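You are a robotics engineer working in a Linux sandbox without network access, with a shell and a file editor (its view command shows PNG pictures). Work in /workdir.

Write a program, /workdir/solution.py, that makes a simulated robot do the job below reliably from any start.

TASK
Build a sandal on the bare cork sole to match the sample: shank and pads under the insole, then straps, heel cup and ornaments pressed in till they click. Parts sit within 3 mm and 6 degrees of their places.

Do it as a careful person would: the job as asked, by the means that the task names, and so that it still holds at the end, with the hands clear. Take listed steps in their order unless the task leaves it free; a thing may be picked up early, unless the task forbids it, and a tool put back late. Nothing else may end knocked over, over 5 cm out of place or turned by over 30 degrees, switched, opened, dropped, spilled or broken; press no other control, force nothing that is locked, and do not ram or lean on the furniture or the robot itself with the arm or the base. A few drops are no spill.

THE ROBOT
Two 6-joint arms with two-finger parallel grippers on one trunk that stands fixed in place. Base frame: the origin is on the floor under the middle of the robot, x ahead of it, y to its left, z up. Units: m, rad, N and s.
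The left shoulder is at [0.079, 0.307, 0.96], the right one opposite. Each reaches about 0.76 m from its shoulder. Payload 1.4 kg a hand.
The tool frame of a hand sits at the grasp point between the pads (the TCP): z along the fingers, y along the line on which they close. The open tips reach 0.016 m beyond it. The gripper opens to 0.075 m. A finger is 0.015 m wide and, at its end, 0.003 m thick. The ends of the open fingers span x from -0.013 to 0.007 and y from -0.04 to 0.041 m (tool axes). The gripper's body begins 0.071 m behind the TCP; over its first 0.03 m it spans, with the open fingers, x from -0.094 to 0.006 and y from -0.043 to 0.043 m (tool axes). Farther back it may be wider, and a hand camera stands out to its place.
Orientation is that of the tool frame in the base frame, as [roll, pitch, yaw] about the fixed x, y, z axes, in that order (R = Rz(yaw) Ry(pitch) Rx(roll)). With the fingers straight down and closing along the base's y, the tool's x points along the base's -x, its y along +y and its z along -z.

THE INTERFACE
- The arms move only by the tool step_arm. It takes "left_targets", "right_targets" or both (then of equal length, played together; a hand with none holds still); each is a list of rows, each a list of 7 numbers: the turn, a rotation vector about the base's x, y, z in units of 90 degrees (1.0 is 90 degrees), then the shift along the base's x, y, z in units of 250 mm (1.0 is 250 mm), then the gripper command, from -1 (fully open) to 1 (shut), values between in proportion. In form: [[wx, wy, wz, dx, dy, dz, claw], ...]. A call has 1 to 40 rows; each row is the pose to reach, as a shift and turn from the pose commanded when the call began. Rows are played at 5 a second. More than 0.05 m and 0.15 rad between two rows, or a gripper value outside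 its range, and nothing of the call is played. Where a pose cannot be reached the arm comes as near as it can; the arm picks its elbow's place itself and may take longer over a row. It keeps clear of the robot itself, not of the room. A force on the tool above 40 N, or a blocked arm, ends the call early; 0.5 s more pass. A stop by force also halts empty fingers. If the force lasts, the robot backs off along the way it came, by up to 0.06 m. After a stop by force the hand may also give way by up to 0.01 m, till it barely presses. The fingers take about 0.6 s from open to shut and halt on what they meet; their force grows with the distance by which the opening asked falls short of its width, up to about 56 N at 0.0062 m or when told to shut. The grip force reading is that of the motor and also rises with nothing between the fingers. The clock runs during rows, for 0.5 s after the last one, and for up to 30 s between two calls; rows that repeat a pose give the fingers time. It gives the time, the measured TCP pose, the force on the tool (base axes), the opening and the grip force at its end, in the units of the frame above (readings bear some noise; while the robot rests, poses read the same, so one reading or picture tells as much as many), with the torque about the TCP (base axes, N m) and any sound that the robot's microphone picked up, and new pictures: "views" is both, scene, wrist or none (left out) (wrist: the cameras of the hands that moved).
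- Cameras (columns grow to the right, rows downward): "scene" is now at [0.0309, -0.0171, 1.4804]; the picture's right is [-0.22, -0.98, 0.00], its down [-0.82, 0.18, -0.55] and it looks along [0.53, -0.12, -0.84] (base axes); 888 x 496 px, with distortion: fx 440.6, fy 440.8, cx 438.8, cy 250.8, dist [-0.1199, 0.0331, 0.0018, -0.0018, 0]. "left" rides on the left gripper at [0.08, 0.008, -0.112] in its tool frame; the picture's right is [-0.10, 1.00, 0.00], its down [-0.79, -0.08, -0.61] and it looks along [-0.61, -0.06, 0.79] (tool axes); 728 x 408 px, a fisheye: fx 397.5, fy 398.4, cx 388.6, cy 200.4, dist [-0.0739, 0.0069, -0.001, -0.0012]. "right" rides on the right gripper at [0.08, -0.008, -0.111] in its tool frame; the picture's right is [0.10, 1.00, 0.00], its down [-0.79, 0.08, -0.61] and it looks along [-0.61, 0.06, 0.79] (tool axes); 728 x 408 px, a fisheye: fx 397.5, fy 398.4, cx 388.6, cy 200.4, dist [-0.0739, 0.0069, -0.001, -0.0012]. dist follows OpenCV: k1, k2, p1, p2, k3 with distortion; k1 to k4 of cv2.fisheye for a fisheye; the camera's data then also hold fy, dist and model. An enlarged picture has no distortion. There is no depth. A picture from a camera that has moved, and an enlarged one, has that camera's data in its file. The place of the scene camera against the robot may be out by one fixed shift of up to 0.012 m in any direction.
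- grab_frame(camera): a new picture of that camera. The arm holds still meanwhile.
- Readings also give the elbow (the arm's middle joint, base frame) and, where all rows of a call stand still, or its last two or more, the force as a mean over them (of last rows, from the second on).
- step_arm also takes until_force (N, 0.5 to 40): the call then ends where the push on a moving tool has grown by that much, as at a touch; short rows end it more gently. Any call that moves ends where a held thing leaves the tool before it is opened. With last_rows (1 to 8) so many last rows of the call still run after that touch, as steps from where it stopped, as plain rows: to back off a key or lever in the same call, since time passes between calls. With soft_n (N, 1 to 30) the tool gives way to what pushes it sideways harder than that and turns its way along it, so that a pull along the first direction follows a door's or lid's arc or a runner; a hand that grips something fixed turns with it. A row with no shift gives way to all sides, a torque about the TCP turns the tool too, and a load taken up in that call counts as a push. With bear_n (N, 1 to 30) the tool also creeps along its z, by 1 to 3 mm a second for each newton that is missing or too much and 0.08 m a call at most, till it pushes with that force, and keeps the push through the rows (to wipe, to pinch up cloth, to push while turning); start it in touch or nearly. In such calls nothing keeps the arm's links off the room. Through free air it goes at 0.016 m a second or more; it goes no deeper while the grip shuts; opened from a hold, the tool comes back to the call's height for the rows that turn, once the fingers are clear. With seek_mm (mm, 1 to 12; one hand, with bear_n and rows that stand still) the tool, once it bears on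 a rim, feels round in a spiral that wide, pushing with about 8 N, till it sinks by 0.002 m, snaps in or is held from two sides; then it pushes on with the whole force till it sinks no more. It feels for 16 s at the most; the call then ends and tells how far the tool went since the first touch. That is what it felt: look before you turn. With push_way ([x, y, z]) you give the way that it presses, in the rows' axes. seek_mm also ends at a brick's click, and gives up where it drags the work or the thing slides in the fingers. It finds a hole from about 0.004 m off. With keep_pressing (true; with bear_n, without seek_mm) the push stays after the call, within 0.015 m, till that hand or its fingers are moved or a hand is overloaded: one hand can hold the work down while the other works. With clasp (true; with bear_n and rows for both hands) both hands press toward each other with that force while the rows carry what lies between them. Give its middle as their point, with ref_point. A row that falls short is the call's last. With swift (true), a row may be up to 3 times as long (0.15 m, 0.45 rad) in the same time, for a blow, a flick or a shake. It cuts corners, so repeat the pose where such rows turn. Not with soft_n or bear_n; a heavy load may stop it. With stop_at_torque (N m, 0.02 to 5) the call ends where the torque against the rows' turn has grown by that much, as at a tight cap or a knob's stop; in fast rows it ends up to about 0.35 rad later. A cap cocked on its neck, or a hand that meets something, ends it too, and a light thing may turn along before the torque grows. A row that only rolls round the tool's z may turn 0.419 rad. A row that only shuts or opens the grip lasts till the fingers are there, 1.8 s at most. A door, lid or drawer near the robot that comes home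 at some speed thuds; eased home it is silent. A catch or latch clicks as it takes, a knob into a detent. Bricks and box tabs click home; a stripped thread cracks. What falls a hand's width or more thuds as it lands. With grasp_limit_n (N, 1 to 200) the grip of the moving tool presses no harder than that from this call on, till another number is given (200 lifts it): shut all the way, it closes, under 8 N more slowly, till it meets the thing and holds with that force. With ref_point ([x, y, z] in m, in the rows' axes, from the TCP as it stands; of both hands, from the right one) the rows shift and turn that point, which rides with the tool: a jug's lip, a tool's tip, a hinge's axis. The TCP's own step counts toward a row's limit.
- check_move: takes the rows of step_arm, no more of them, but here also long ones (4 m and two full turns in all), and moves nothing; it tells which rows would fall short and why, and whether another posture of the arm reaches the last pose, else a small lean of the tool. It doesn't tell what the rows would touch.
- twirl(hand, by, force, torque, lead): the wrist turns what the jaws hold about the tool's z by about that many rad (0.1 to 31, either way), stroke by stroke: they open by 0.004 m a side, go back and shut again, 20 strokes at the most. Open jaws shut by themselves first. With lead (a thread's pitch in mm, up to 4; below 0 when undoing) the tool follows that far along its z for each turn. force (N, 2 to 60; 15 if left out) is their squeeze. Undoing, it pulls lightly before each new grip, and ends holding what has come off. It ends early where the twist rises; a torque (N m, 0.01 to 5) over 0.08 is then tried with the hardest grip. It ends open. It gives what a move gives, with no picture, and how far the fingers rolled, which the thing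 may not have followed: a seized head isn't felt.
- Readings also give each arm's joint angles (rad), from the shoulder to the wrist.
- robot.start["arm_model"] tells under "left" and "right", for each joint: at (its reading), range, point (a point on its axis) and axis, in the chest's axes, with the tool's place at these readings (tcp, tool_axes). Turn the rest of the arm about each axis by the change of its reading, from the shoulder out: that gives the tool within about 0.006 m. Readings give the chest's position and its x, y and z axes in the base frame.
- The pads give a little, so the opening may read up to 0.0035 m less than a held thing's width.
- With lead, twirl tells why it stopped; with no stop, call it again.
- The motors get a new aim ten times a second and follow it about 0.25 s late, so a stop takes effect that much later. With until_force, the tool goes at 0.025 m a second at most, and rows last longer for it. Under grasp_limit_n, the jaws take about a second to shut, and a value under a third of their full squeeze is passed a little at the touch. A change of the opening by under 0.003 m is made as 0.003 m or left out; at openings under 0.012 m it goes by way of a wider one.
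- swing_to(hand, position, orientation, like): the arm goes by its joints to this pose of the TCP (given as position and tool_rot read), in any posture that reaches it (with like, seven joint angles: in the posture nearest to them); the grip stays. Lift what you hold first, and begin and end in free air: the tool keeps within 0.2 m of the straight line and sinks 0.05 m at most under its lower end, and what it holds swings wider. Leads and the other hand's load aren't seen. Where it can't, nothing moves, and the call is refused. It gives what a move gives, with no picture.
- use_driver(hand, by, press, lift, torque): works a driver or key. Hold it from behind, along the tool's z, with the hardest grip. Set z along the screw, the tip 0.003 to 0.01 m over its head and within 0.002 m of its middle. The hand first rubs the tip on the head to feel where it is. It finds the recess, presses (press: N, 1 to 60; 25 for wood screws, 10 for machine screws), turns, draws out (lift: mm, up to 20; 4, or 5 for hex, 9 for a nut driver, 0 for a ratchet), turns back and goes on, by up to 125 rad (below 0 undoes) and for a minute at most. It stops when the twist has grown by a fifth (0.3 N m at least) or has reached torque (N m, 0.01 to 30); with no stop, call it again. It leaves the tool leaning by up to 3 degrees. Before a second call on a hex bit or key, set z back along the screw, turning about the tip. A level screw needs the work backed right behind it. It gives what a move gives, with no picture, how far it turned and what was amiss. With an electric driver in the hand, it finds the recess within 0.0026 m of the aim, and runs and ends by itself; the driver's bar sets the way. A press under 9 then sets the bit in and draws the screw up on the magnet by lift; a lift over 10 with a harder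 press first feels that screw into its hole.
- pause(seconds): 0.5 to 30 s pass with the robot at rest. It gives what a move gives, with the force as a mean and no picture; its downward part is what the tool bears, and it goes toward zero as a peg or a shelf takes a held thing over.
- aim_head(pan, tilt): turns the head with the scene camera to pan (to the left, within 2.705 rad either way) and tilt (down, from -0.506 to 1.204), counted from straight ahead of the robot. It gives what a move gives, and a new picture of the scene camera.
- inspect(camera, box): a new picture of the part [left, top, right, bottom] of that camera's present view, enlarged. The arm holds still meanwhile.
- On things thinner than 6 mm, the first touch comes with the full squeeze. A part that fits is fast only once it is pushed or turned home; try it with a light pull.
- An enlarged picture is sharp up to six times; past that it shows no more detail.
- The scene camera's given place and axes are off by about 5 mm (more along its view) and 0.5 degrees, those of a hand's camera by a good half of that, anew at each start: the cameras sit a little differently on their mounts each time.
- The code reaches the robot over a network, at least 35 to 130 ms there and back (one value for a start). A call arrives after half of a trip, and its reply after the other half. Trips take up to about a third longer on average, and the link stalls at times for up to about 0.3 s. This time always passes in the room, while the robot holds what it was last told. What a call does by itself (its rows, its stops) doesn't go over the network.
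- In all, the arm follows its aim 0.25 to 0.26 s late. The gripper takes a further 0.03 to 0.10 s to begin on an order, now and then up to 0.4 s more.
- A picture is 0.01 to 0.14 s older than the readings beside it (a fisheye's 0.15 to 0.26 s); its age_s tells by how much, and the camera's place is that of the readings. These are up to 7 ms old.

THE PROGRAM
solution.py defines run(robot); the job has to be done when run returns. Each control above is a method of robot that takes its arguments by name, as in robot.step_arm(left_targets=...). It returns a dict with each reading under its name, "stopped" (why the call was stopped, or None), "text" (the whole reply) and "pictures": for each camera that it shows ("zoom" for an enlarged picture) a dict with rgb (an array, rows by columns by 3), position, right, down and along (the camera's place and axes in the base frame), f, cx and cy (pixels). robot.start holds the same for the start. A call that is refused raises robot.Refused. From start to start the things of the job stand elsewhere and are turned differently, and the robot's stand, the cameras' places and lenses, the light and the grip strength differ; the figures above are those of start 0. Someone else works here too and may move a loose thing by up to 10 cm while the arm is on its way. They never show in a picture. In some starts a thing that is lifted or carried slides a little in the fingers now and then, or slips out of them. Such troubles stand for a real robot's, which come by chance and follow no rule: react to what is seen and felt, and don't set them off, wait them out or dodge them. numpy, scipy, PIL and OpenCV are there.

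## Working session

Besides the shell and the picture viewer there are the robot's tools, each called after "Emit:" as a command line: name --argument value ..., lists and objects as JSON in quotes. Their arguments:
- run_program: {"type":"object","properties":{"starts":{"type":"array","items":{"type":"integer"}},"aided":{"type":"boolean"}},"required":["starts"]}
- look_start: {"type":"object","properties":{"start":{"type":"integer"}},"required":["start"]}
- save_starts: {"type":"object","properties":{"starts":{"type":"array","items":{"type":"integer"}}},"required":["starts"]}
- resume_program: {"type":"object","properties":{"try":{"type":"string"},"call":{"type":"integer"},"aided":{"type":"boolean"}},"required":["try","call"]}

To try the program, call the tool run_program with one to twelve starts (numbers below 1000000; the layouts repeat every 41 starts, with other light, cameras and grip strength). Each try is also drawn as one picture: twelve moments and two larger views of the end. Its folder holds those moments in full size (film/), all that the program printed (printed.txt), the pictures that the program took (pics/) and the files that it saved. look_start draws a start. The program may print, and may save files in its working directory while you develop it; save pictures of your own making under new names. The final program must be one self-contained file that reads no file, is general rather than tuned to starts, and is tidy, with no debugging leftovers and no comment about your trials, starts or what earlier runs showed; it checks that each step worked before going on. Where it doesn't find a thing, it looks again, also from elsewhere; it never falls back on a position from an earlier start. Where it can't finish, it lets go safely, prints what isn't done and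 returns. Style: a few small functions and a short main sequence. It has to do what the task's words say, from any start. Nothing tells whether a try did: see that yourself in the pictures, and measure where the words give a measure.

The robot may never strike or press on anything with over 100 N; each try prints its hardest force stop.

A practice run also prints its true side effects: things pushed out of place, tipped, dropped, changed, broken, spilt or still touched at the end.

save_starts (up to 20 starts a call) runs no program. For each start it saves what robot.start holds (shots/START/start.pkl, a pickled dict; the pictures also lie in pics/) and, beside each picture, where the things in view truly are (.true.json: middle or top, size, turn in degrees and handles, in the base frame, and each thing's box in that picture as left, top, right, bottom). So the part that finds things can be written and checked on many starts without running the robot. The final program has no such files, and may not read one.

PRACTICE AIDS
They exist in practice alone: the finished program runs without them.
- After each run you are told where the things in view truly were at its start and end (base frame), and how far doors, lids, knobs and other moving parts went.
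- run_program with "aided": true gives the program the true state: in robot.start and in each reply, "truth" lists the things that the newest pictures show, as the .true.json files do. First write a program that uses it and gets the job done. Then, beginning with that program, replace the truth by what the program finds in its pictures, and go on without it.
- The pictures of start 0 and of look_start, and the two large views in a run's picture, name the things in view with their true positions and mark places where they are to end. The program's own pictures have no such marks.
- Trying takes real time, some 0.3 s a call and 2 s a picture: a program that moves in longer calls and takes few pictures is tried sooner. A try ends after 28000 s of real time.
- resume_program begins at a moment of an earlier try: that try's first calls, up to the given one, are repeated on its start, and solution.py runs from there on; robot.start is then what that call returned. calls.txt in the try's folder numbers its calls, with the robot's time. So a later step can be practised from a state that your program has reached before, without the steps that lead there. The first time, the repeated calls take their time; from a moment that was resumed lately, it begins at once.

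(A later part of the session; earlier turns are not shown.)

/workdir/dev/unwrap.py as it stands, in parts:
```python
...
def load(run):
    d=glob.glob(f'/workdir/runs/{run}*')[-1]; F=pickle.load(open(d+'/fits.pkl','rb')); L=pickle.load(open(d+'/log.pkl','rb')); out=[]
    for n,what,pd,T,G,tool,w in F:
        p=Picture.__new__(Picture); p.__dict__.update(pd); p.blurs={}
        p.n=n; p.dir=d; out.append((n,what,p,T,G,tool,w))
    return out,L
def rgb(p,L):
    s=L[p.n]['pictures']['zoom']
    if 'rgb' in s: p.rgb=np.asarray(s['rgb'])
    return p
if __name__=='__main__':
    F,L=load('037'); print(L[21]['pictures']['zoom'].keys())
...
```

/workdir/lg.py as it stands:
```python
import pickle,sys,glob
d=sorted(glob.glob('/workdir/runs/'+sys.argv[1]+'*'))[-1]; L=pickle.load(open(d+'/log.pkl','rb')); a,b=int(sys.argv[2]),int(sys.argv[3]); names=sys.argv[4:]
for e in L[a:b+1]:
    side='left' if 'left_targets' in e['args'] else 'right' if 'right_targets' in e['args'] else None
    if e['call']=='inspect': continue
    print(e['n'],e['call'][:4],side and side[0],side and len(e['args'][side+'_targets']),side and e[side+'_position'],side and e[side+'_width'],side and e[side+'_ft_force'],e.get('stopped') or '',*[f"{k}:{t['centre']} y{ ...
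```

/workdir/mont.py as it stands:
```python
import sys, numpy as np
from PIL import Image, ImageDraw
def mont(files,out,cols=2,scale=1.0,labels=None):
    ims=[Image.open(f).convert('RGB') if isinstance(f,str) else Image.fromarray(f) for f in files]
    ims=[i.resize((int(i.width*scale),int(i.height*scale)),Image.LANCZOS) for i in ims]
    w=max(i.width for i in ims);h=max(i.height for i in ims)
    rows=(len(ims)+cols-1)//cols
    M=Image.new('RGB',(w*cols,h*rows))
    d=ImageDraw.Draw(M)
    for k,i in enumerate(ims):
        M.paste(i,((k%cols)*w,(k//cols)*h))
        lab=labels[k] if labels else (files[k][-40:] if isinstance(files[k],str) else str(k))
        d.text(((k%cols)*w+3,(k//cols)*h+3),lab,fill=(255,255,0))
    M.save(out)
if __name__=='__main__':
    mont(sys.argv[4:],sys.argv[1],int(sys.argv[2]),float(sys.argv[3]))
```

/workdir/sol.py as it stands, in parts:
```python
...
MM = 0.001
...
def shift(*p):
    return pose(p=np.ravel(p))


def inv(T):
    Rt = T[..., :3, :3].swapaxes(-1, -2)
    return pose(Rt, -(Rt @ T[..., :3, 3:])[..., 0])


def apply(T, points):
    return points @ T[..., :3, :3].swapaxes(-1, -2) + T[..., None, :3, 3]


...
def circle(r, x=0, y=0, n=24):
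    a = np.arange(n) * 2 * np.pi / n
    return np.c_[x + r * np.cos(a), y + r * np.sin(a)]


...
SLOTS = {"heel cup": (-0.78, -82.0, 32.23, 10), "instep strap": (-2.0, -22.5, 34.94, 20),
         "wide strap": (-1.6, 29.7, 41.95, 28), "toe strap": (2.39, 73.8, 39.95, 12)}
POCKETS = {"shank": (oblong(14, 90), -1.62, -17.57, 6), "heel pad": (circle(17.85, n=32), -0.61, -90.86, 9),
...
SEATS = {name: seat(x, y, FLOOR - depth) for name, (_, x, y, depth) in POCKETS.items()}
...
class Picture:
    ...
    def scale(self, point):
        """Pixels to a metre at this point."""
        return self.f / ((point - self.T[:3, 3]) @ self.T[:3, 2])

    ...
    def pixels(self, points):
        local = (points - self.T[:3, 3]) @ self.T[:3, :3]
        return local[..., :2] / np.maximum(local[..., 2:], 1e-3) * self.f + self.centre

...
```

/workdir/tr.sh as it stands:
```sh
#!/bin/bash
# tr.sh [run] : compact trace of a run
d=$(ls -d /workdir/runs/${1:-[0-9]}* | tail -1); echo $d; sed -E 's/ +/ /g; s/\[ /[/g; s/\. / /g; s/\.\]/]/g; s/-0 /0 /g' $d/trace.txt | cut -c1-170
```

```bash
cd /workdir; cd runs/041_start1; python3 ../../mont.py ../../v/m.png 4 0.6 f0171_sole.jpg f0171_hold_heel_cup.jpg f0194_heel_cup.jpg f0219_hold_heel_cup.jpg f0232_part_heel_cup.jpg f0284_hold_buckle.jpg f0287_carrier.jpg f0124_hold_instep_strap.jpg; cd ../..; ./tr.sh | sed -n '/^\[169/,/^\[195/p' | cut -c1-120; python3 lg.py 041 172 195 "heel cup" | cut -c1-160
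```

```text
[169] hold heel cup r q 0.77 n 734 [0.2 1.2 0.3 0 -0.3 -0.1]
[171] hold heel cup r q 0.62 n 648 [0.1 0.9 -0.1 0 0.1 0 ]
[171] sole r q 0.14 n 45 [-2 -0.5 -0.6 -0.2 0.3 -0.2]
[171] TROUBLE the sole is not where it was
[173] hold heel cup r q 0.57 n 486 [0 -1 -0.1 -0.2 -0.1 -0.1]
[175] hold heel cup r q 0.62 n 734 [-0.1 0.2 0.2 0.3 0 0.1]
[176] put down [2.9 -0.1 2.5 6.5 -6.6 -2.1]
[194] heel cup l q 0.03 n 334 [6.5 -18.6 1.4 2.6 -1.6 0.9]
[194] TROUBLE the heel cup is not where it was
[209] heel cup l q 0.86 n 378 [-0.3 3.3 2.9 -0.8 0.5 -1.6]
[209] sole l q 0.89 n 77 [-0.7 -0.9 1.6 -0.9 0.2 -1.8]
[211] heel cup l q 0.84 n 349 [0 -0.3 0.4 -0.3 -0.2 0 ]
[212] at grasp [0 -0.2 0.6 -2.1 4.8 -0.9]
[213] gripped heel cup 66.8 66.79814359951556 16.7
[215] hold heel cup l q 0.77 n 518 [-0.5 -1.1 0.6 -0.7 0.3 0.4]
[217] hold heel cup l q 0.58 n 518 [0.1 0.1 0.3 -0.1 0 0.1]
[217] sole l q 0.75 n 644 [-0.8 0.4 0.7 -0.2 0.1 -1.7]
[217] aim [2.5 1.2 -11.9 0 0.4 -2 ] miss 7.7 tilt 0.7 TRUE [-1.8 -4.1 9.4] yaw 2.0 tilt 1
[219] hold heel cup l q 0.50 n 519 [0 0.3 0.6 -0.2 0.1 -0.2]
[219] sole l q 0.76 n 624 [-0.2 -0.6 0.3 0 0 0 ]
[219] aim [-1.5 1 -4.5 0.7 0.3 0.2] miss 0.2 tilt 0.4 TRUE [1.2 -3.1 1.4] yaw 0.0 tilt 1
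[220] landed [-1.3 1.3 -3.8 0.1 0.6 -0.2]
[222] sole l q 0.74 n 637 [-2 -1.1 -0.7 -0.1 0.2 0.2]
[222] down [-0.1 1.4 -4.2 0.1 0.5 -0.2] TRUE [-0.8 -1.1 -7.6] yaw 0.0 tilt 1
[223] pressed 12 [-1.3 -0.2 -7.7 -0.3 0.6 0 ] [0.9, 0.4, 12.0] 3 TRUE [-0.8 -2.1 -7.6] yaw 0.0 tilt 4
[224] pressed 20 [-2.7 -2.6 -11.5 -1.6 1.4 0.1] [0.2, 0.9, 18.9] 3 TRUE [-0.8 -4.1 -7.6] yaw 0.0 tilt 7
[225] pressed 26 [-3.6 -3.2 -19 -2.1 1.9 0.3] [-1.3, 3.4, 21.3] 3 TRUE [-0.8 -4.1 -7.6] yaw 0.0 tilt 9
[226] pressed 31 [-5 -2.6 -21.2 -2.1 2.1 0.3] [-2.1, 4.1, 26.8] 3 TRUE [-0.8 -4.1 -8.6] yaw 0.0 tilt 9
[227] pressed 35 [-7.6 -1.2 -26.6 -1.8 2.7 0.3] [-0.3, 3.4, 29.4] 3 TRUE [-0.8 -4.1 -8.6] yaw 0.0 tilt 9
[232] sole l q 0.76 n 642 [0.8 0.1 0.6 0.1 -0.2 0 ]
[232] home 0.7292659675881792
[232] part heel cup l q 0.73 n 320 [-0.6 0.6 1.3 0 0.5 -0.2]
[232] unseated 0.9177710231306364
[232] BUILT heel cup TRUE [-0.8 -0.1 1.9] yaw 0.0 tilt 0
[232] CHECKPOINT heel cup t 507.8 wall 318
[236] small stud r q 0.89 n 384 [-7.2 2.9 -3.4 0 0.1 0.3]
[238] small stud r q 0.95 n 377 [-1.2 0.4 0.6 0 0.4 0.7]
[239] at grasp [1.7 0.5 0.4 0.5 -3.2 7.6]
[240] gripped small stud 12.6 14.00000013051193 30.4
[242] hold small stud r q 0.98 n 483 [0.4 0.1 -0.3 1.1 -0.8 0.3]
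[245] hold small stud r q 0.76 n 482 [-0.3 0.5 -0.8 0.7 0.4 0 ]
[245] sole r q 0.84 n 592 [-1.4 2 -0.6 0.2 0.3 0.8]
[245] carrier r q 0.91 n 369 [-0.1 0.1 0.1 0.3 -0.2 0.1]
[248] hold small stud r q 0.92 n 484 [1 -0.7 2.7 3.4 0.4 -0.1]
[248] sole r q 0.78 n 649 [0.3 -0.1 0.1 0 -0.1 -0.2]
[248] carrier r q 0.84 n 355 [-0.1 0 0.3 0.4 -0.1 0.2]
[248] touch [-1.3 -1.4 0 2.8 1.3 0.1] stretch [0.6 0 -0.9] TRUE [-9.6 -1.8 0 ] yaw -47.0 tilt 1
[250] hold small stud r q 0.87 n 484 [-0.1 -0.1 0.2 0.3 0.2 0 ]
[250] sole r q 0.85 n 578 [1.4 -0.9 0.6 0 -0.1 0 ]
[250] carrier r q 0.90 n 360 [-0.1 0 0.1 0.3 -0.1 0.2]
[250] aim [3.1 -0.5 -4.9 -0.3 -0.7 -0.2] miss 4.7 tilt 0.1 TRUE [-3.6 0.2 5 ] yaw -47.0 tilt 4
[252] hold small stud r q 0.90 n 494 [0 -0.2 0.8 0.7 0.4 0 ]
[252] sole r q 0.85 n 563 [-0.3 0.6 0 0.1 -0.1 0.1]
[252] carrier r q 0.90 n 363 [-0.1 0 0.1 0.3 -0.1 0.1]
[252] aim [-2 -1 -6.5 -0.9 0.2 0.2] miss 0.2 tilt 0.8 TRUE [1.4 0.2 6 ] yaw -48.0 tilt 4
[253] landed [0.9 -1.1 -1.1 0.6 0.5 -0.4]
[255] sole r q 0.83 n 570 [-0.8 0.5 -0.8 0.1 0.2 0 ]
[255] carrier r q 0.86 n 352 [-0.1 -0.1 0.2 0.1 -0.1 0.1]
[255] down [-0.1 0.2 -2.9 0.7 0.5 -0.3] TRUE [-0.6 -0.8 -3 ] yaw -48.0 tilt 4
[256] pressed 12 [-1 1.9 -5 1 0.5 -0.1] [1.8, 0.1, 12.2] 3 TRUE [-0.6 0.2 -3 ] yaw -48.0 tilt 4
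[257] pressed 20 [-2 2.4 -6.7 1 0.7 0 ] [-0.3, -1.3, 18.3] 3 TRUE [-0.6 0.2 -4 ] yaw -48.0 tilt 4
[258] pressed 26 [-2.4 2.1 -7.9 1.1 0.8 -0.2] [-1.1, -1.9, 23.0] 3 TRUE [-0.6 0.2 -4 ] yaw -48.0 tilt 4
[259] pressed 31 [-4.9 1.2 -11.6 0.9 1.4 -0.2] [-0.3, -0.5, 28.7] 3 TRUE [-0.6 0.2 -4 ] yaw -48.0 tilt 4
[260] pressed 35 [-6.3 1 -14.8 0.8 1.8 -0.2] [-0.5, -1.7, 29.8] 3 TRUE [-0.6 0.2 -4 ] yaw -48.0 tilt 4
[265] sole r q 0.80 n 556 [3.4 -0.8 0.8 -0.2 -0.3 0.4]
[265] carrier r q 0.86 n 384 [-0.1 0.1 0.2 0.5 -0.1 0.1]
[265] part small stud r q 0.87 n 389 [-0.4 0.5 0.4 0.7 -0.7 -0.7]
[265] unseated 0.7918533374494409
[265] BUILT small stud TRUE [-0.9 -0.8 1.2] yaw -49.0 tilt 0
[265] CHECKPOINT small stud t 567.7 wall 374
[268] buckle r q 0.74 n 349 [-8.5 -3.5 -2.6 -0.1 1.1 -1.5]
[268] stand r q 0.97 n 223 [-8.8 -1.2 0.4 -0.3 -0.7 -1.6]
[268] sign r q 0.80 n 382 [-10 -7.6 5 0.5 1.3 0.3]
[270] buckle r q 0.68 n 372 [-2 0.8 1.4 -0.2 -0.2 -0.2]
[271] at grasp [-1 -0.9 -2.1 -1.9 4.5 0.1]
[272] at grasp [0.6 -0.4 0.4 4 -3.9 -0.8]
[273] gripped buckle 27.2 28.17996191964488 28.0
[275] hold buckle r q 0.66 n 622 [0.8 0.1 1.8 1.4 -0.6 0.2]
[277] hold buckle r q 0.75 n 616 [0 0 -0.3 0.1 0 0 ]
[277] sole r q 0.78 n 479 [0.9 1.1 0.3 0 -0.1 -0.2]
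[277] carrier r q 0.71 n 271 [-0.3 0.1 0.8 0.1 0.2 0.1]
[280] hold buckle r q 0.77 n 598 [0.1 0.1 0 0.2 0.2 0.1]
[280] sole r q 0.77 n 532 [0.2 -0.9 -0.4 0 0 0.1]
[280] carrier r q 0.67 n 270 [-0.4 0 0.9 0 0.3 0 ]
[280] touch [-5 -0.9 0 -0.3 1.3 0.1] stretch [1.6 -0.1 -2.6] TRUE [-11.1 -0.9 -0.8] yaw -1.0 tilt 1
[282] hold buckle r q 0.76 n 622 [-0.3 -0.1 0.1 -0.1 0 -0.2]
[282] sole r q 0.74 n 446 [-0.9 0.7 0.4 0 0.3 0 ]
[282] carrier r q 0.73 n 273 [-0.1 0.1 0.5 0 0.1 0.1]
[282] aim [0.3 0 -5.9 0.2 0 0.3] miss 2.1 tilt 0.5 TRUE [0.9 0.1 6.2] yaw -1.0 tilt 1
[284] hold buckle r q 0.78 n 619 [0 0 0 -0.1 0 0.1]
[284] sole r q 0.76 n 427 [0.5 -0.3 0.2 0 0 -0.1]
[284] carrier r q 0.72 n 281 [-0.1 0 0.5 0 0 0 ]
[284] aim [-1.8 -1.1 -6.3 0.1 0.5 -0.1] miss 0.2 tilt 0.5 TRUE [3.9 1.1 6.2] yaw -1.0 tilt 1
[285] landed [0.3 0.2 -0.6 -0.5 0.2 0.1]
[287] sole r q 0.74 n 492 [0 -0.3 -0.9 0 -0.1 0 ]
[287] carrier r q 0.70 n 273 [-0.3 0.1 0.7 0 0.2 0 ]
[287] down [-0.3 0.1 -1.1 -0.4 0.4 0.1] TRUE [0.9 0.1 -0.8] yaw -1.0 tilt 1
[290] hold buckle r q 0.75 n 617 [0 0 0 0.1 0 -0.1]
[290] sole r q 0.74 n 412 [-0.3 0.5 1.1 0 0.2 0 ]
[290] carrier r q 0.73 n 285 [-0.1 0 0.4 0 0.1 0 ]
[290] aim [-2.5 -1.3 -8.1 0 0.7 0 ] miss 0.5 tilt 0.6 TRUE [3.9 1.1 8.2] yaw -1.0 tilt 1
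[292] hold buckle r q 0.76 n 616 [-0.1 0 0.1 -0.1 0.1 0.1]
[292] sole r q 0.75 n 437 [0.8 -0.9 -0.5 0 -0.2 -0.1]
[292] carrier r q 0.75 n 287 [-0.2 0 0.6 0 0.2 0 ]
[292] aim [-2.3 -1.8 -6.7 -0.1 0.6 -0.3] miss 1.0 tilt 0.5 TRUE [3.9 2.1 7.2] yaw -1.0 tilt 1
[294] hold buckle r q 0.76 n 615 [-0.3 0 0.2 -0.1 0.1 0 ]
[294] sole r q 0.74 n 433 [-0.3 0.4 0.2 0 0.1 0 ]
[294] carrier r q 0.70 n 287 [-0.1 0 0.5 0 0.1 0 ]
[294] aim [-2.6 -1 -6.6 0.1 0.6 0.2] miss 0.9 tilt 0.6 TRUE [3.9 1.1 7.2] yaw -1.0 tilt 1
[296] hold buckle r q 0.75 n 617 [0.2 0 -0.2 -0.1 0 0.1]
[296] sole r q 0.76 n 433 [-0.2 0.2 -0.1 0 0 0 ]
[296] carrier r q 0.72 n 284 [-0.2 0 0.5 0.1 0.1 0 ]
[296] aim [-1.9 -0.9 -6.6 0.2 0.5 -0.1] miss 0.3 tilt 0.7 TRUE [3.9 1.1 7.2] yaw -1.0 tilt 1
[297] landed [0.4 -0.7 -0.8 -0.6 0.2 0 ]
[299] sole r q 0.76 n 482 [-0.1 -0.2 -1.2 0 -0.1 0 ]
[299] carrier r q 0.73 n 273 [-0.3 0.1 0.8 0.1 0.2 0.1]
[299] down [0.2 -0.1 -0.9 -0.6 0.3 0 ] TRUE [1.9 0.1 -0.8] yaw -1.0 tilt 1
[302] hold buckle r q 0.75 n 619 [-0.4 0 0.3 0.1 0.2 0 ]
[302] sole r q 0.74 n 446 [0.2 0.2 1.1 0 0 0 ]
[302] carrier r q 0.71 n 273 [-0.2 0.1 0.6 0 0.2 0.1]
[302] aim [-0.6 -0.1 -4.1 0.3 -0.2 -0.1] miss 0.7 tilt 0.7 TRUE [1.9 0.1 4.2] yaw -1.0 tilt 1
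[304] hold buckle r q 0.75 n 612 [0.2 -0.1 -0.2 -0.1 -0.1 -0.1]
[304] sole r q 0.75 n 434 [0.1 -0.4 -0.1 -0.1 0 -0.1]
[304] carrier r q 0.73 n 276 [-0.2 0.1 0.6 0.1 0.2 0.1]
[304] aim [-0.9 -0.9 -4.3 0.1 0 0.3] miss 0.4 tilt 0.7 TRUE [2.9 1.1 4.2] yaw -1.0 tilt 1
[305] landed [0.6 1 -0.5 -0.3 0.3 -0.3]
[307] sole r q 0.75 n 474 [-0.4 0.1 -0.8 0 0.1 0.1]
[307] carrier r q 0.69 n 277 [-0.2 0 0.7 0 0.2 0 ]
[307] down [0.6 0.7 -0.9 -0.1 0.1 -0.1] TRUE [1.9 0.1 -0.8] yaw -1.0 tilt 1
[310] hold buckle r q 0.75 n 615 [0 0 0 0.2 0 -0.1]
[310] sole r q 0.73 n 444 [-0.1 1.1 0.7 0 0 0 ]
[310] carrier r q 0.71 n 277 [-0.1 0.1 0.5 0.1 0.2 0.1]
[310] aim [-0.4 0.1 -4.6 0 -0.1 0.5] miss 1.2 tilt 0.5 TRUE [1.9 0.1 5.2] yaw -1.0 tilt 0
[312] hold buckle r q 0.77 n 617 [-0.1 0 0 0 0 0.1]
[312] sole r q 0.76 n 431 [0.1 -0.7 0.3 -0.1 0.1 -0.1]
[312] carrier r q 0.73 n 278 [-0.1 0.1 0.4 0.1 0.1 0 ]
[312] aim [-2.1 -0.9 -5 -0.1 0.2 -0.1] miss 0.9 tilt 0.5 TRUE [3.9 1.1 5.2] yaw -1.0 tilt 1
[314] hold buckle r q 0.76 n 616 [-0.1 0 0.1 0.1 0 0 ]
[314] sole r q 0.74 n 434 [0.3 -0.2 -0.2 0 -0.2 0 ]
[314] carrier r q 0.70 n 275 [-0.1 0 0.5 0 0.2 0 ]
[314] aim [-0.7 -0.3 -4.7 -0.2 -0.2 0.1] miss 0.7 tilt 0.6 TRUE [1.9 0.1 5.2] yaw -1.0 tilt 1
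[315] landed [-0.6 -0.7 -0.9 0 0.9 -0.2]
[317] sole r q 0.74 n 498 [-0.4 -0.4 -1.3 -0.1 0 0 ]
[317] carrier r q 0.71 n 269 [-0.4 0.1 0.8 0 0.3 0 ]
[317] down [-0.8 0 -1.4 0.2 0.4 -0.1] TRUE [0.9 0.1 -1.8] yaw -1.0 tilt 2
[320] hold buckle r q 0.72 n 616 [-0.2 0 -0.5 0.1 2.3 -0.2]
[320] sole r q 0.75 n 431 [0.8 0.6 1.6 0.1 -0.1 -0.1]
[320] carrier r q 0.74 n 277 [-0.2 0.1 0.5 0 0.2 0.1]
[323] hold buckle r q 0.74 n 615 [0.4 0.1 -0.3 0.1 0 -0.1]
[323] sole r q 0.75 n 511 [0 -0.1 -0.4 0 -0.1 0.1]
[323] carrier r q 0.69 n 259 [-0.5 0.1 0.9 0.1 0.3 0.1]
[323] touch [-1.8 -1 0 -0.4 0.9 -0.2] stretch [1.7 -0.1 -2.7] TRUE [-8.1 -0.9 -0.8] yaw -1.0 tilt 0
[325] hold buckle r q 0.73 n 615 [-0.4 -0.1 0.2 -0.1 -0.1 0.1]
[325] sole r q 0.72 n 432 [-0.2 -0.5 0.3 0 0.2 -0.1]
[325] carrier r q 0.74 n 276 [-0.2 0.1 0.6 0 0.2 0 ]
[325] aim [0 -0.6 -6.2 -0.2 0.1 -0.2] miss 1.7 tilt 0.3 TRUE [1.9 0.1 6.2] yaw -1.0 tilt 1
[327] hold buckle r q 0.71 n 615 [0 0 0 0 0.1 -0.2]
[327] sole r q 0.74 n 422 [-0.4 0.5 0 0 0.2 0.2]
[327] carrier r q 0.72 n 281 [-0.1 0 0.5 0 0 0 ]
[327] aim [-1.2 -0.5 -6.5 -0.1 0.3 0.2] miss 0.7 tilt 0.4 TRUE [2.9 0.1 7.2] yaw -1.0 tilt 1
[328] landed [-0.1 -1.2 -0.7 -0.3 0.5 -0.3]
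[330] sole r q 0.74 n 474 [-0.8 0.1 -1.3 0.1 0 -0.1]
[330] carrier r q 0.71 n 272 [-0.3 0.2 0.7 0.1 0.2 0.1]
[330] down [-0.4 -0.7 -1 -0.2 0.2 -0.3] TRUE [0.9 -0.9 -0.8] yaw -1.0 tilt 2
[333] hold buckle r q 0.74 n 600 [-0.5 0.1 0.1 0.5 1.7 0.1]
[333] sole r q 0.74 n 428 [0.9 0.3 1.3 0 -0.2 0 ]
[333] carrier r q 0.71 n 276 [-0.2 0.1 0.6 0 0.2 0.1]
[333] aim [0.6 0.2 -5 -0.3 -1.6 0 ] miss 2.2 tilt 1.8 TRUE [0.9 -0.9 5.2] yaw -1.0 tilt 1
[335] hold buckle r q 0.71 n 600 [0 0 0 0 0.1 0.1]
[335] sole r q 0.75 n 435 [-0.1 -0.2 0 0 0 0.1]
[335] carrier r q 0.75 n 283 [-0.2 0 0.5 0 0.2 0 ]
[335] aim [-1 -0.8 -5.6 -0.6 -1.3 -0.1] miss 0.5 tilt 1.8 TRUE [2.9 0.1 6.2] yaw -1.0 tilt 1
[336] landed [-0.4 -0.4 -1 0.2 2 0.1]
[338] sole r q 0.76 n 464 [-0.6 0.8 -0.8 -0.1 0 0 ]
[338] carrier r q 0.73 n 273 [-0.3 0.1 0.6 0 0.3 0.1]
[338] down [-1 0 -1.5 0.6 0.9 0 ] TRUE [0.9 0.1 -0.8] yaw -1.0 tilt 2
[341] hold buckle r q 0.74 n 585 [-0.3 -0.1 0 0.2 0.9 -0.3]
[341] sole r q 0.75 n 430 [2.6 -1 1.3 0.2 -0.2 -0.2]
[341] carrier r q 0.74 n 277 [-0.2 0.1 0.6 0.1 0.2 0.1]
[341] aim [-0.2 -0.4 -5.3 -0.6 -2.2 0.2] miss 1.3 tilt 2.5 TRUE [2.9 1.1 6.2] yaw -1.0 tilt 2
[343] hold buckle r q 0.71 n 587 [-0.3 -0.1 0.2 0.3 0 -0.3]
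[343] sole r q 0.74 n 378 [-1.8 0.1 -0.3 -0.1 0.3 0.1]
[343] carrier r q 0.72 n 268 [-0.1 0.1 0.4 0 0.1 0 ]
[343] aim [-3.6 -0.2 -5.1 -0.9 0.9 0.5] miss 2.4 tilt 0.8 TRUE [4.9 0.1 5.2] yaw -1.0 tilt 2
[345] hold buckle r q 0.73 n 587 [0.1 0.1 -0.1 0.1 0 0 ]
[345] sole r q 0.71 n 425 [-0.2 0.6 -0.3 -0.1 -0.1 0 ]
[345] carrier r q 0.71 n 284 [-0.2 0 0.5 0 0.2 0 ]
[345] aim [-0.6 -0.2 -4.4 -1 0.1 -0.1] miss 0.8 tilt 0.8 TRUE [1.9 0.1 5.2] yaw 0.0 tilt 1
[346] landed [-0.9 -0.1 -1.2 0.7 0.4 0.2]
[348] sole r q 0.74 n 454 [-1.1 0.3 -1 -0.1 0 0.1]
[348] carrier r q 0.75 n 271 [-0.3 0.1 0.7 0 0.2 0.1]
[348] down [-0.6 -0.4 -1.4 0.6 0.6 0 ] TRUE [0.9 -0.9 -0.8] yaw 0.0 tilt 1
[351] hold buckle r q 0.72 n 586 [-0.2 0 0.1 0 0.1 0 ]
[351] sole r q 0.72 n 413 [0.6 -0.6 1.1 0.1 0.1 -0.1]
[351] carrier r q 0.72 n 283 [-0.2 0 0.5 0 0.2 0 ]
[351] aim [-1.3 -0.7 -4.3 -1 0.1 -0.1] miss 0.1 tilt 0.8 TRUE [2.9 0.1 5.2] yaw -1.0 tilt 1
[352] landed [0 -1.2 -1.3 0.6 0.5 0 ]
[354] sole r q 0.72 n 452 [-0.8 0.5 -0.9 0 0 0.1]
[354] carrier r q 0.75 n 273 [-0.3 0.1 0.6 0 0.2 0 ]
[354] down [-0.8 -0.4 -1.4 0.5 0.7 -0.1] TRUE [0.9 -0.9 -0.8] yaw -1.0 tilt 1
[357] hold buckle r q 0.76 n 583 [0 0 -0.1 0 0.1 -0.1]
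[357] sole r q 0.74 n 432 [0.9 -0.6 1.1 0 0 -0.1]
[357] carrier r q 0.75 n 283 [-0.2 0 0.5 0 0.2 -0.1]
[360] hold buckle r q 0.77 n 577 [0.4 0.1 -0.2 0.2 0 0 ]
[360] sole r q 0.77 n 500 [0.6 -0.9 -1 -0.1 -0.2 -0.1]
[360] carrier r q 0.72 n 260 [-0.5 0 0.9 0.1 0.3 0 ]
[360] touch [-2 0.2 0 -0.3 0.8 0.1] stretch [1.4 -0.1 -2.2] TRUE [-8.1 0.1 0.2] yaw 0.0 tilt 0
[362] hold buckle r q 0.71 n 589 [-0.2 -0.1 0.1 0 -0.1 0 ]
[362] sole r q 0.75 n 398 [0 0.4 1.2 0.1 0.1 0 ]
[362] carrier r q 0.71 n 283 [-0.2 0.1 0.5 0 0.2 0.1]
[362] aim [-0.6 0.6 -6.4 0.2 0.3 0.3] miss 1.9 tilt 0.3 TRUE [2.9 -0.9 7.2] yaw -1.0 tilt 1
[364] hold buckle r q 0.73 n 581 [0.1 0.1 -0.1 0.1 0.1 0.1]
[364] sole r q 0.74 n 372 [-0.8 1.3 -0.2 0 0.1 0.1]
[364] carrier r q 0.72 n 258 [-0.1 0 0.4 0 0.2 0 ]
[364] aim [-3.1 -1.1 -7 -0.3 0.8 -0.2] miss 1.4 tilt 0.3 TRUE [4.9 1.1 7.2] yaw 0.0 tilt 1
[366] hold buckle r q 0.76 n 583 [-0.1 0 0 0 0 0 ]
[366] sole r q 0.75 n 375 [0.2 -0.4 0.1 0 0 -0.1]
[366] carrier r q 0.73 n 270 [-0.1 0 0.4 0 0.1 -0.1]
[366] aim [-2.7 -2 -7 -0.6 0.6 -0.2] miss 1.3 tilt 0.3 TRUE [4.9 2.1 7.2] yaw 0.0 tilt 1
[368] hold buckle r q 0.76 n 581 [0 0 0 0 0 0.1]
[368] sole r q 0.71 n 386 [0 -0.1 0 0 0 0.1]
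[368] carrier r q 0.75 n 263 [-0.1 0 0.5 0 0.1 0 ]
[368] aim [-2.5 -1.2 -6.9 -0.4 0.6 0 ] miss 0.8 tilt 0.3 TRUE [4.9 1.1 7.2] yaw -1.0 tilt 1
[369] landed [-0.1 -0.5 -1 -0.1 0.4 -0.1]
[371] sole r q 0.74 n 445 [-0.8 0.3 -1.3 0 0 0 ]
[371] carrier r q 0.73 n 275 [-0.2 0.1 0.6 0 0.2 0.1]
[371] down [-0.3 -0.4 -1.2 -0.1 0.4 -0.1] TRUE [1.9 -0.9 -0.8] yaw -1.0 tilt 0
[374] hold buckle r q 0.73 n 585 [0 0 -0.1 0 -0.1 -0.1]
[374] sole r q 0.73 n 385 [1.3 -0.2 1.3 0.1 0 -0.1]
[374] carrier r q 0.74 n 266 [-0.1 0.1 0.4 0 0.1 0 ]
[374] aim [-2 -0.9 -6.5 -0.3 0.5 0.2] miss 0.4 tilt 0.4 TRUE [3.9 1.1 7.2] yaw -1.0 tilt 1
[375] landed [-0.1 -0.9 -1.1 -0.2 0.3 -0.2]
[377] sole r q 0.73 n 443 [-0.5 -0.7 -1.3 -0.1 0 0 ]
[377] carrier r q 0.74 n 276 [-0.3 0.1 0.6 0 0.3 0.1]
[377] down [0 -0.2 -1.2 -0.1 0.1 -0.2] TRUE [1.9 0.1 -0.8] yaw -1.0 tilt 0
[380] hold buckle r q 0.70 n 582 [-0.2 -0.1 0.1 -0.1 0.2 -0.2]
[380] sole r q 0.70 n 389 [0.2 0.5 1 0 0 0 ]
[380] carrier r q 0.71 n 273 [-0.2 0 0.4 0 0.2 0 ]
[380] aim [-1.2 -1 -6.9 -0.3 0.2 0.7] miss 0.7 tilt 0.6 TRUE [2.9 1.1 7.2] yaw -1.0 tilt 1
[382] hold buckle r q 0.73 n 582 [0 0 0 0.2 -0.2 0 ]
[382] sole r q 0.72 n 381 [0 -0.4 0.3 0 0 0 ]
[382] carrier r q 0.74 n 275 [-0.1 0 0.4 0 0.1 -0.1]
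[382] aim [-2.4 -1.9 -6.6 -0.5 0.6 -0.1] miss 1.1 tilt 0.3 TRUE [3.9 2.1 7.2] yaw 0.0 tilt 1
[384] hold buckle r q 0.72 n 581 [0 0 0 0.1 0 0 ]
[384] sole r q 0.71 n 392 [-0.2 0.5 -0.3 0.1 0 -0.1]
[384] carrier r q 0.73 n 269 [-0.1 0 0.4 0 0.1 0 ]
[384] aim [-1.9 -0.9 -6.5 -0.4 0.4 0 ] miss 0.3 tilt 0.3 TRUE [3.9 1.1 7.2] yaw 0.0 tilt 1
[385] landed [-0.2 -0.9 -0.8 -0.1 0.4 -0.1]
[387] sole r q 0.75 n 441 [-0.6 0 -1.2 0 0 0.1]
[387] carrier r q 0.74 n 271 [-0.3 0.1 0.6 0 0.3 0 ]
[387] down [-0.4 -0.5 -1.2 0 0.3 -0.1] TRUE [1.9 -0.9 -0.8] yaw 0.0 tilt 0
[390] hold buckle r q 0.75 n 584 [0 0 -0.1 -0.1 0.2 0 ]
[390] sole r q 0.75 n 391 [0.3 0.5 0.9 0 0 0 ]
[390] carrier r q 0.68 n 276 [-0.2 0.1 0.5 0.1 0.1 0.1]
[390] aim [0 0.3 -8 -0.1 0.1 0.1] miss 2.5 tilt 0.4 TRUE [1.9 0.1 8.2] yaw 0.0 tilt 1
[392] hold buckle r q 0.73 n 584 [-0.3 0 0.1 -0.1 0.2 0.1]
[392] sole r q 0.74 n 445 [2.2 -1 0.4 0.1 -0.3 -0.2]
[392] carrier r q 0.74 n 279 [-0.3 0.1 0.6 0.1 0.2 0.1]
[392] aim [0.7 0.6 -3.7 0.1 -0.2 -0.1] miss 2.1 tilt 0.3 TRUE [2.9 0.1 4.2] yaw 0.0 tilt 1
[394] hold buckle r q 0.74 n 572 [-0.2 0 0.2 -0.1 0.1 0.1]
[394] sole r q 0.71 n 410 [-1.4 -0.6 -0.1 -0.1 0.2 0.1]
[394] carrier r q 0.71 n 286 [-0.2 0 0.5 0 0.2 0 ]
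[394] aim [-1.7 -1.3 -4.2 -0.4 0.2 -0.1] miss 0.9 tilt 0.3 TRUE [3.9 1.1 5.2] yaw -1.0 tilt 1
[396] hold buckle r q 0.75 n 572 [0 -0.1 0 -0.2 0 0 ]
[396] sole r q 0.74 n 406 [-0.2 0.5 0 0 0.1 0.1]
[396] carrier r q 0.71 n 282 [-0.2 0 0.4 0 0.1 -0.1]
[396] aim [-1.7 -0.3 -4.4 0 0.3 0.2] miss 0.7 tilt 0.3 TRUE [3.9 0.1 5.2] yaw -1.0 tilt 1
[397] landed [0.7 -0.1 -1.1 -0.2 0.2 -0.1]
[399] sole r q 0.71 n 437 [-0.8 0.6 -1 0.1 0 0.1]
[399] carrier r q 0.74 n 280 [-0.2 0.1 0.5 0 0.2 0 ]
[399] down [0.8 -0.2 -1 -0.3 0.1 -0.1] TRUE [2.9 0.1 -0.8] yaw -1.0 tilt 1
[401] TROUBLE the buckle does not go in
[403] hold buckle r q 0.75 n 579 [0.4 0.1 -0.1 0.1 -0.1 0 ]
[428] TROUBLE the buckle is nowhere to be seen
[448] TROUBLE the buckle is nowhere to be seen
[468] TROUBLE the buckle is nowhere to be seen
[488] TROUBLE the buckle is nowhere to be seen
[508] TROUBLE the buckle is nowhere to be seen
172 step r 6 [0.4736, 0.0364, 0.8338] 0.067 [-0.9, 0.1, 0.0]  heel cup:[0.476, 0.051, 0.823] y179 t1
174 step r 10 [0.3354, 0.0022, 0.7985] 0.067 [1.1, -0.9, -1.0]  heel cup:[0.338, 0.015, 0.789] y-179 t1
176 step r 13 [0.3342, 0.0017, 0.7783] 0.067 [-0.4, -0.6, 1.7]  heel cup:[0.337, 0.015, 0.769] y-179 t1
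177 step r 3 [0.3348, 0.0014, 0.7785] 0.067 [0.6, -0.2, -0.3]  heel cup:[0.337, 0.015, 0.769] y-179 t1
178 step r 2 [0.3348, 0.0015, 0.7785] 0.075 [0.5, -0.3, 0.2]  heel cup:[0.338, 0.015, 0.769] y-179 t0
179 step r 7 [0.3363, -0.0047, 0.8043] 0.075 [0.5, 0.5, -0.1]  heel cup:[0.337, 0.014, 0.769] y-179 t0
180 step r 20 [0.2259, -0.3854, 1.0092] 0.075 [1.5, 0.4, -2.0]  heel cup:[0.337, 0.014, 0.769] y-179 t0
181 step r 10 [0.1223, -0.4103, 1.0318] 0.075 [0.1, 0.7, -0.7]  heel cup:[0.337, 0.014, 0.769] y-179 t0
182 aim_ None None None None None  heel cup:[0.337, 0.014, 0.769] y-179 t0
192 step l 20 [0.3635, 0.0844, 0.8922] 0.0748 [-2.4, 1.2, -0.7]  heel cup:[0.337, 0.014, 0.769] y-179 t0
193 step l 5 [0.338, 0.0203, 0.8638] 0.0748 [0.8, -0.9, 0.8]  heel cup:[0.337, -0.038, 0.769] y-178 t0
195 step l 20 [0.1782, 0.3238, 1.0319] 0.0748 [0.5, -1.3, 0.6]  heel cup:[0.337, -0.038, 0.769] y-178 t0
```

View /workdir/v/m.png

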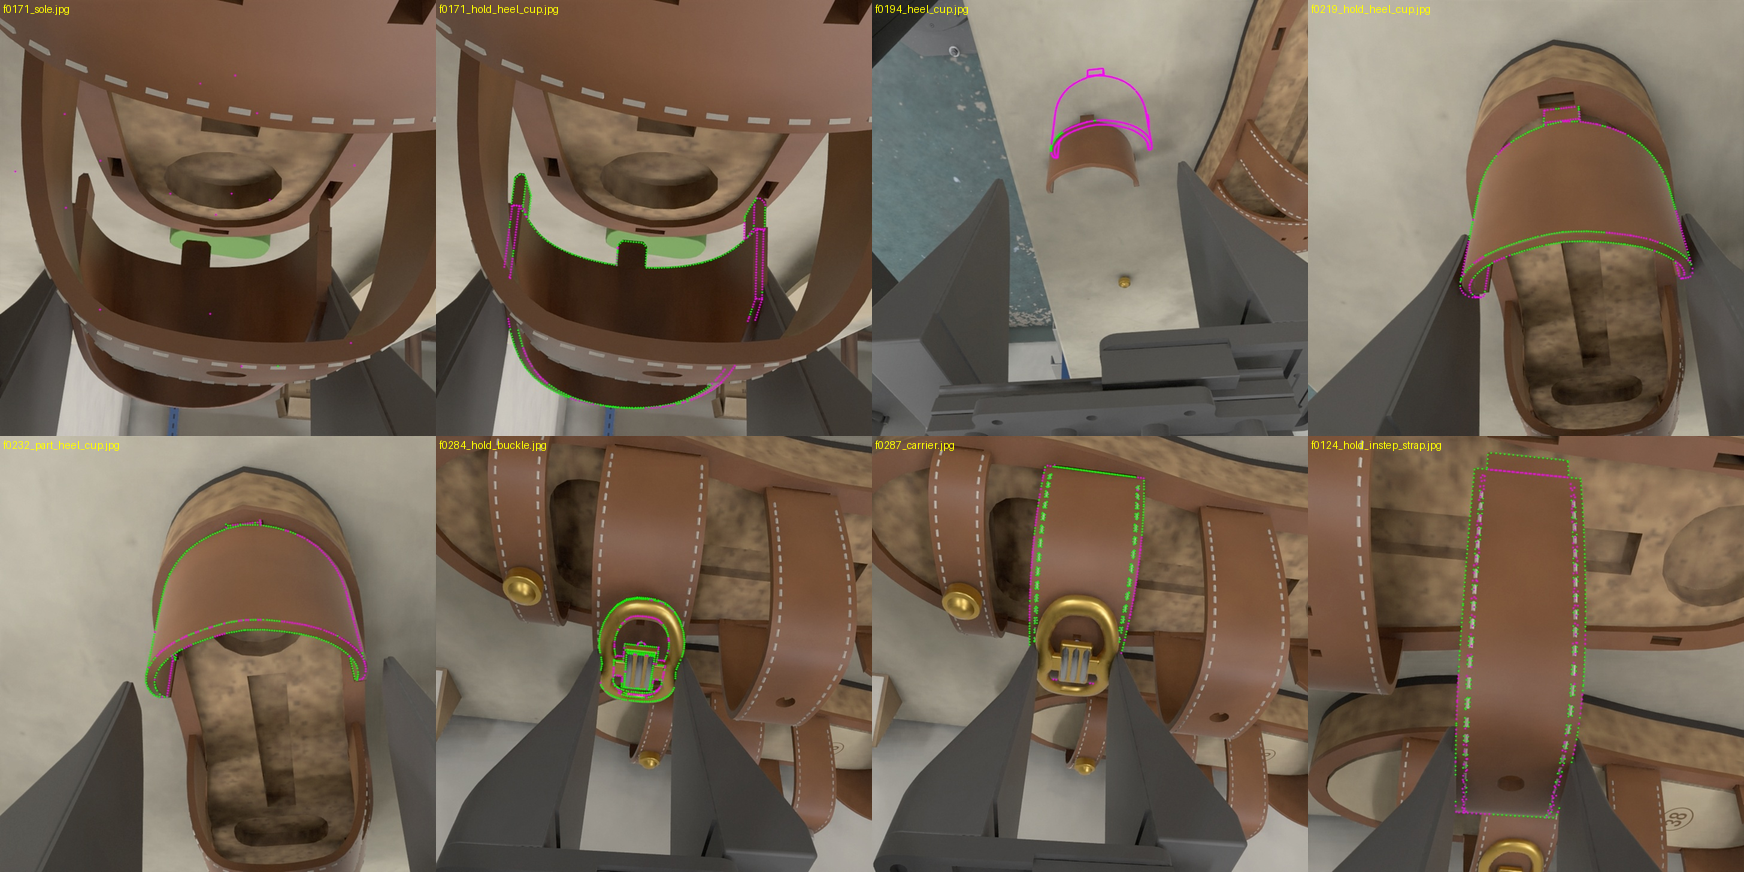

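```bash
cd /workdir; cat > dev/crop.py <<'E'
from unwrap import *
def crop(p,T,half=0.035,size=600,gamma=.7):
    c=p.pixels(T[:3,3][None])[0]; r=half*p.scale(T[:3,3]); k=size/2/r
    M=np.array([[k,0,size/2-k*c[0]],[0,k,size/2-k*c[1]]])
    im=cv2.warpAffine((255*(p.rgb/255.)**gamma).astype(np.uint8),M,(size,size),flags=cv2.INTER_CUBIC)
    def dot(P,col):
        for x in p.pixels(np.atleast_2d(P))@M[:,:2].T+M[:,2]: cv2.circle(im,tuple((x*16).astype(int)),24,col,-1,cv2.LINE_AA,4)
    return im,dot
if __name__=='__main__':
    F,L=load('041'); ims=[]
    for n in (270,275,282,284,287,317):
        fs={w:(p,T) for m,w,p,T,G,tool,_ in F if m==n}
        p,T=fs.get('hold buckle') or fs.get('buckle') or (fs['carrier'][0],fs['carrier'][1]@inv(SEATS['wide strap'])@SEATS['buckle']); rgb(p,L)
        im,dot=crop(p,T@shift(0,0,.005),.024)
        if 'hold buckle' in fs or 'buckle' in fs: dot(apply(T,np.array([[7,0,0],[-7,0,0]])*MM),(255,0,0))
        if 'carrier' in fs: dot(apply(fs['carrier'][1],np.array([[7,0,53],[-7,0,53]])*MM),(0,255,0))
        cv2.putText(im,str(n),(3,30),0,1,(255,255,0)); ims.append(im)
    cv2.imwrite('/workdir/v/m.png',np.r_[np.concatenate(ims[:3],1),np.concatenate(ims[3:],1)][...,::-1])
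E
python3 dev/crop.py; python3 - <<'E'
import pickle
L=pickle.load(open('/workdir/runs/041_start1/log.pkl','rb'))
for n in (267,286): print([t for t in L[n]['truth'] if 'buckle' in t['name'] or 'wide' in t['name']])
E
```

```text
[{'name': 'wide strap', 'centre': [0.472, -0.07, 0.791], 'size': [0.087, 0.034, 0.053], 'yaw': -179.0, 'tilt': 0, 'foot_top_z': [0.765, 0.818]}, {'name': 'sandal buckle', 'centre': [0.601, -0.367, 0.762], 'size': [0.056, 0.029, 0.009], 'yaw': 178.0, 'tilt': 0, 'foot_top_z': [0.758, 0.767]}]
[{'name': 'wide strap', 'centre': [0.472, -0.07, 0.791], 'size': [0.087, 0.034, 0.053], 'yaw': -179.0, 'tilt': 0, 'foot_top_z': [0.765, 0.818]}, {'name': 'sandal buckle', 'centre': [0.473, -0.07, 0.821], 'size': [0.056, 0.029, 0.009], 'yaw': -180.0, 'tilt': 1, 'foot_top_z': [0.816, 0.826]}]
```

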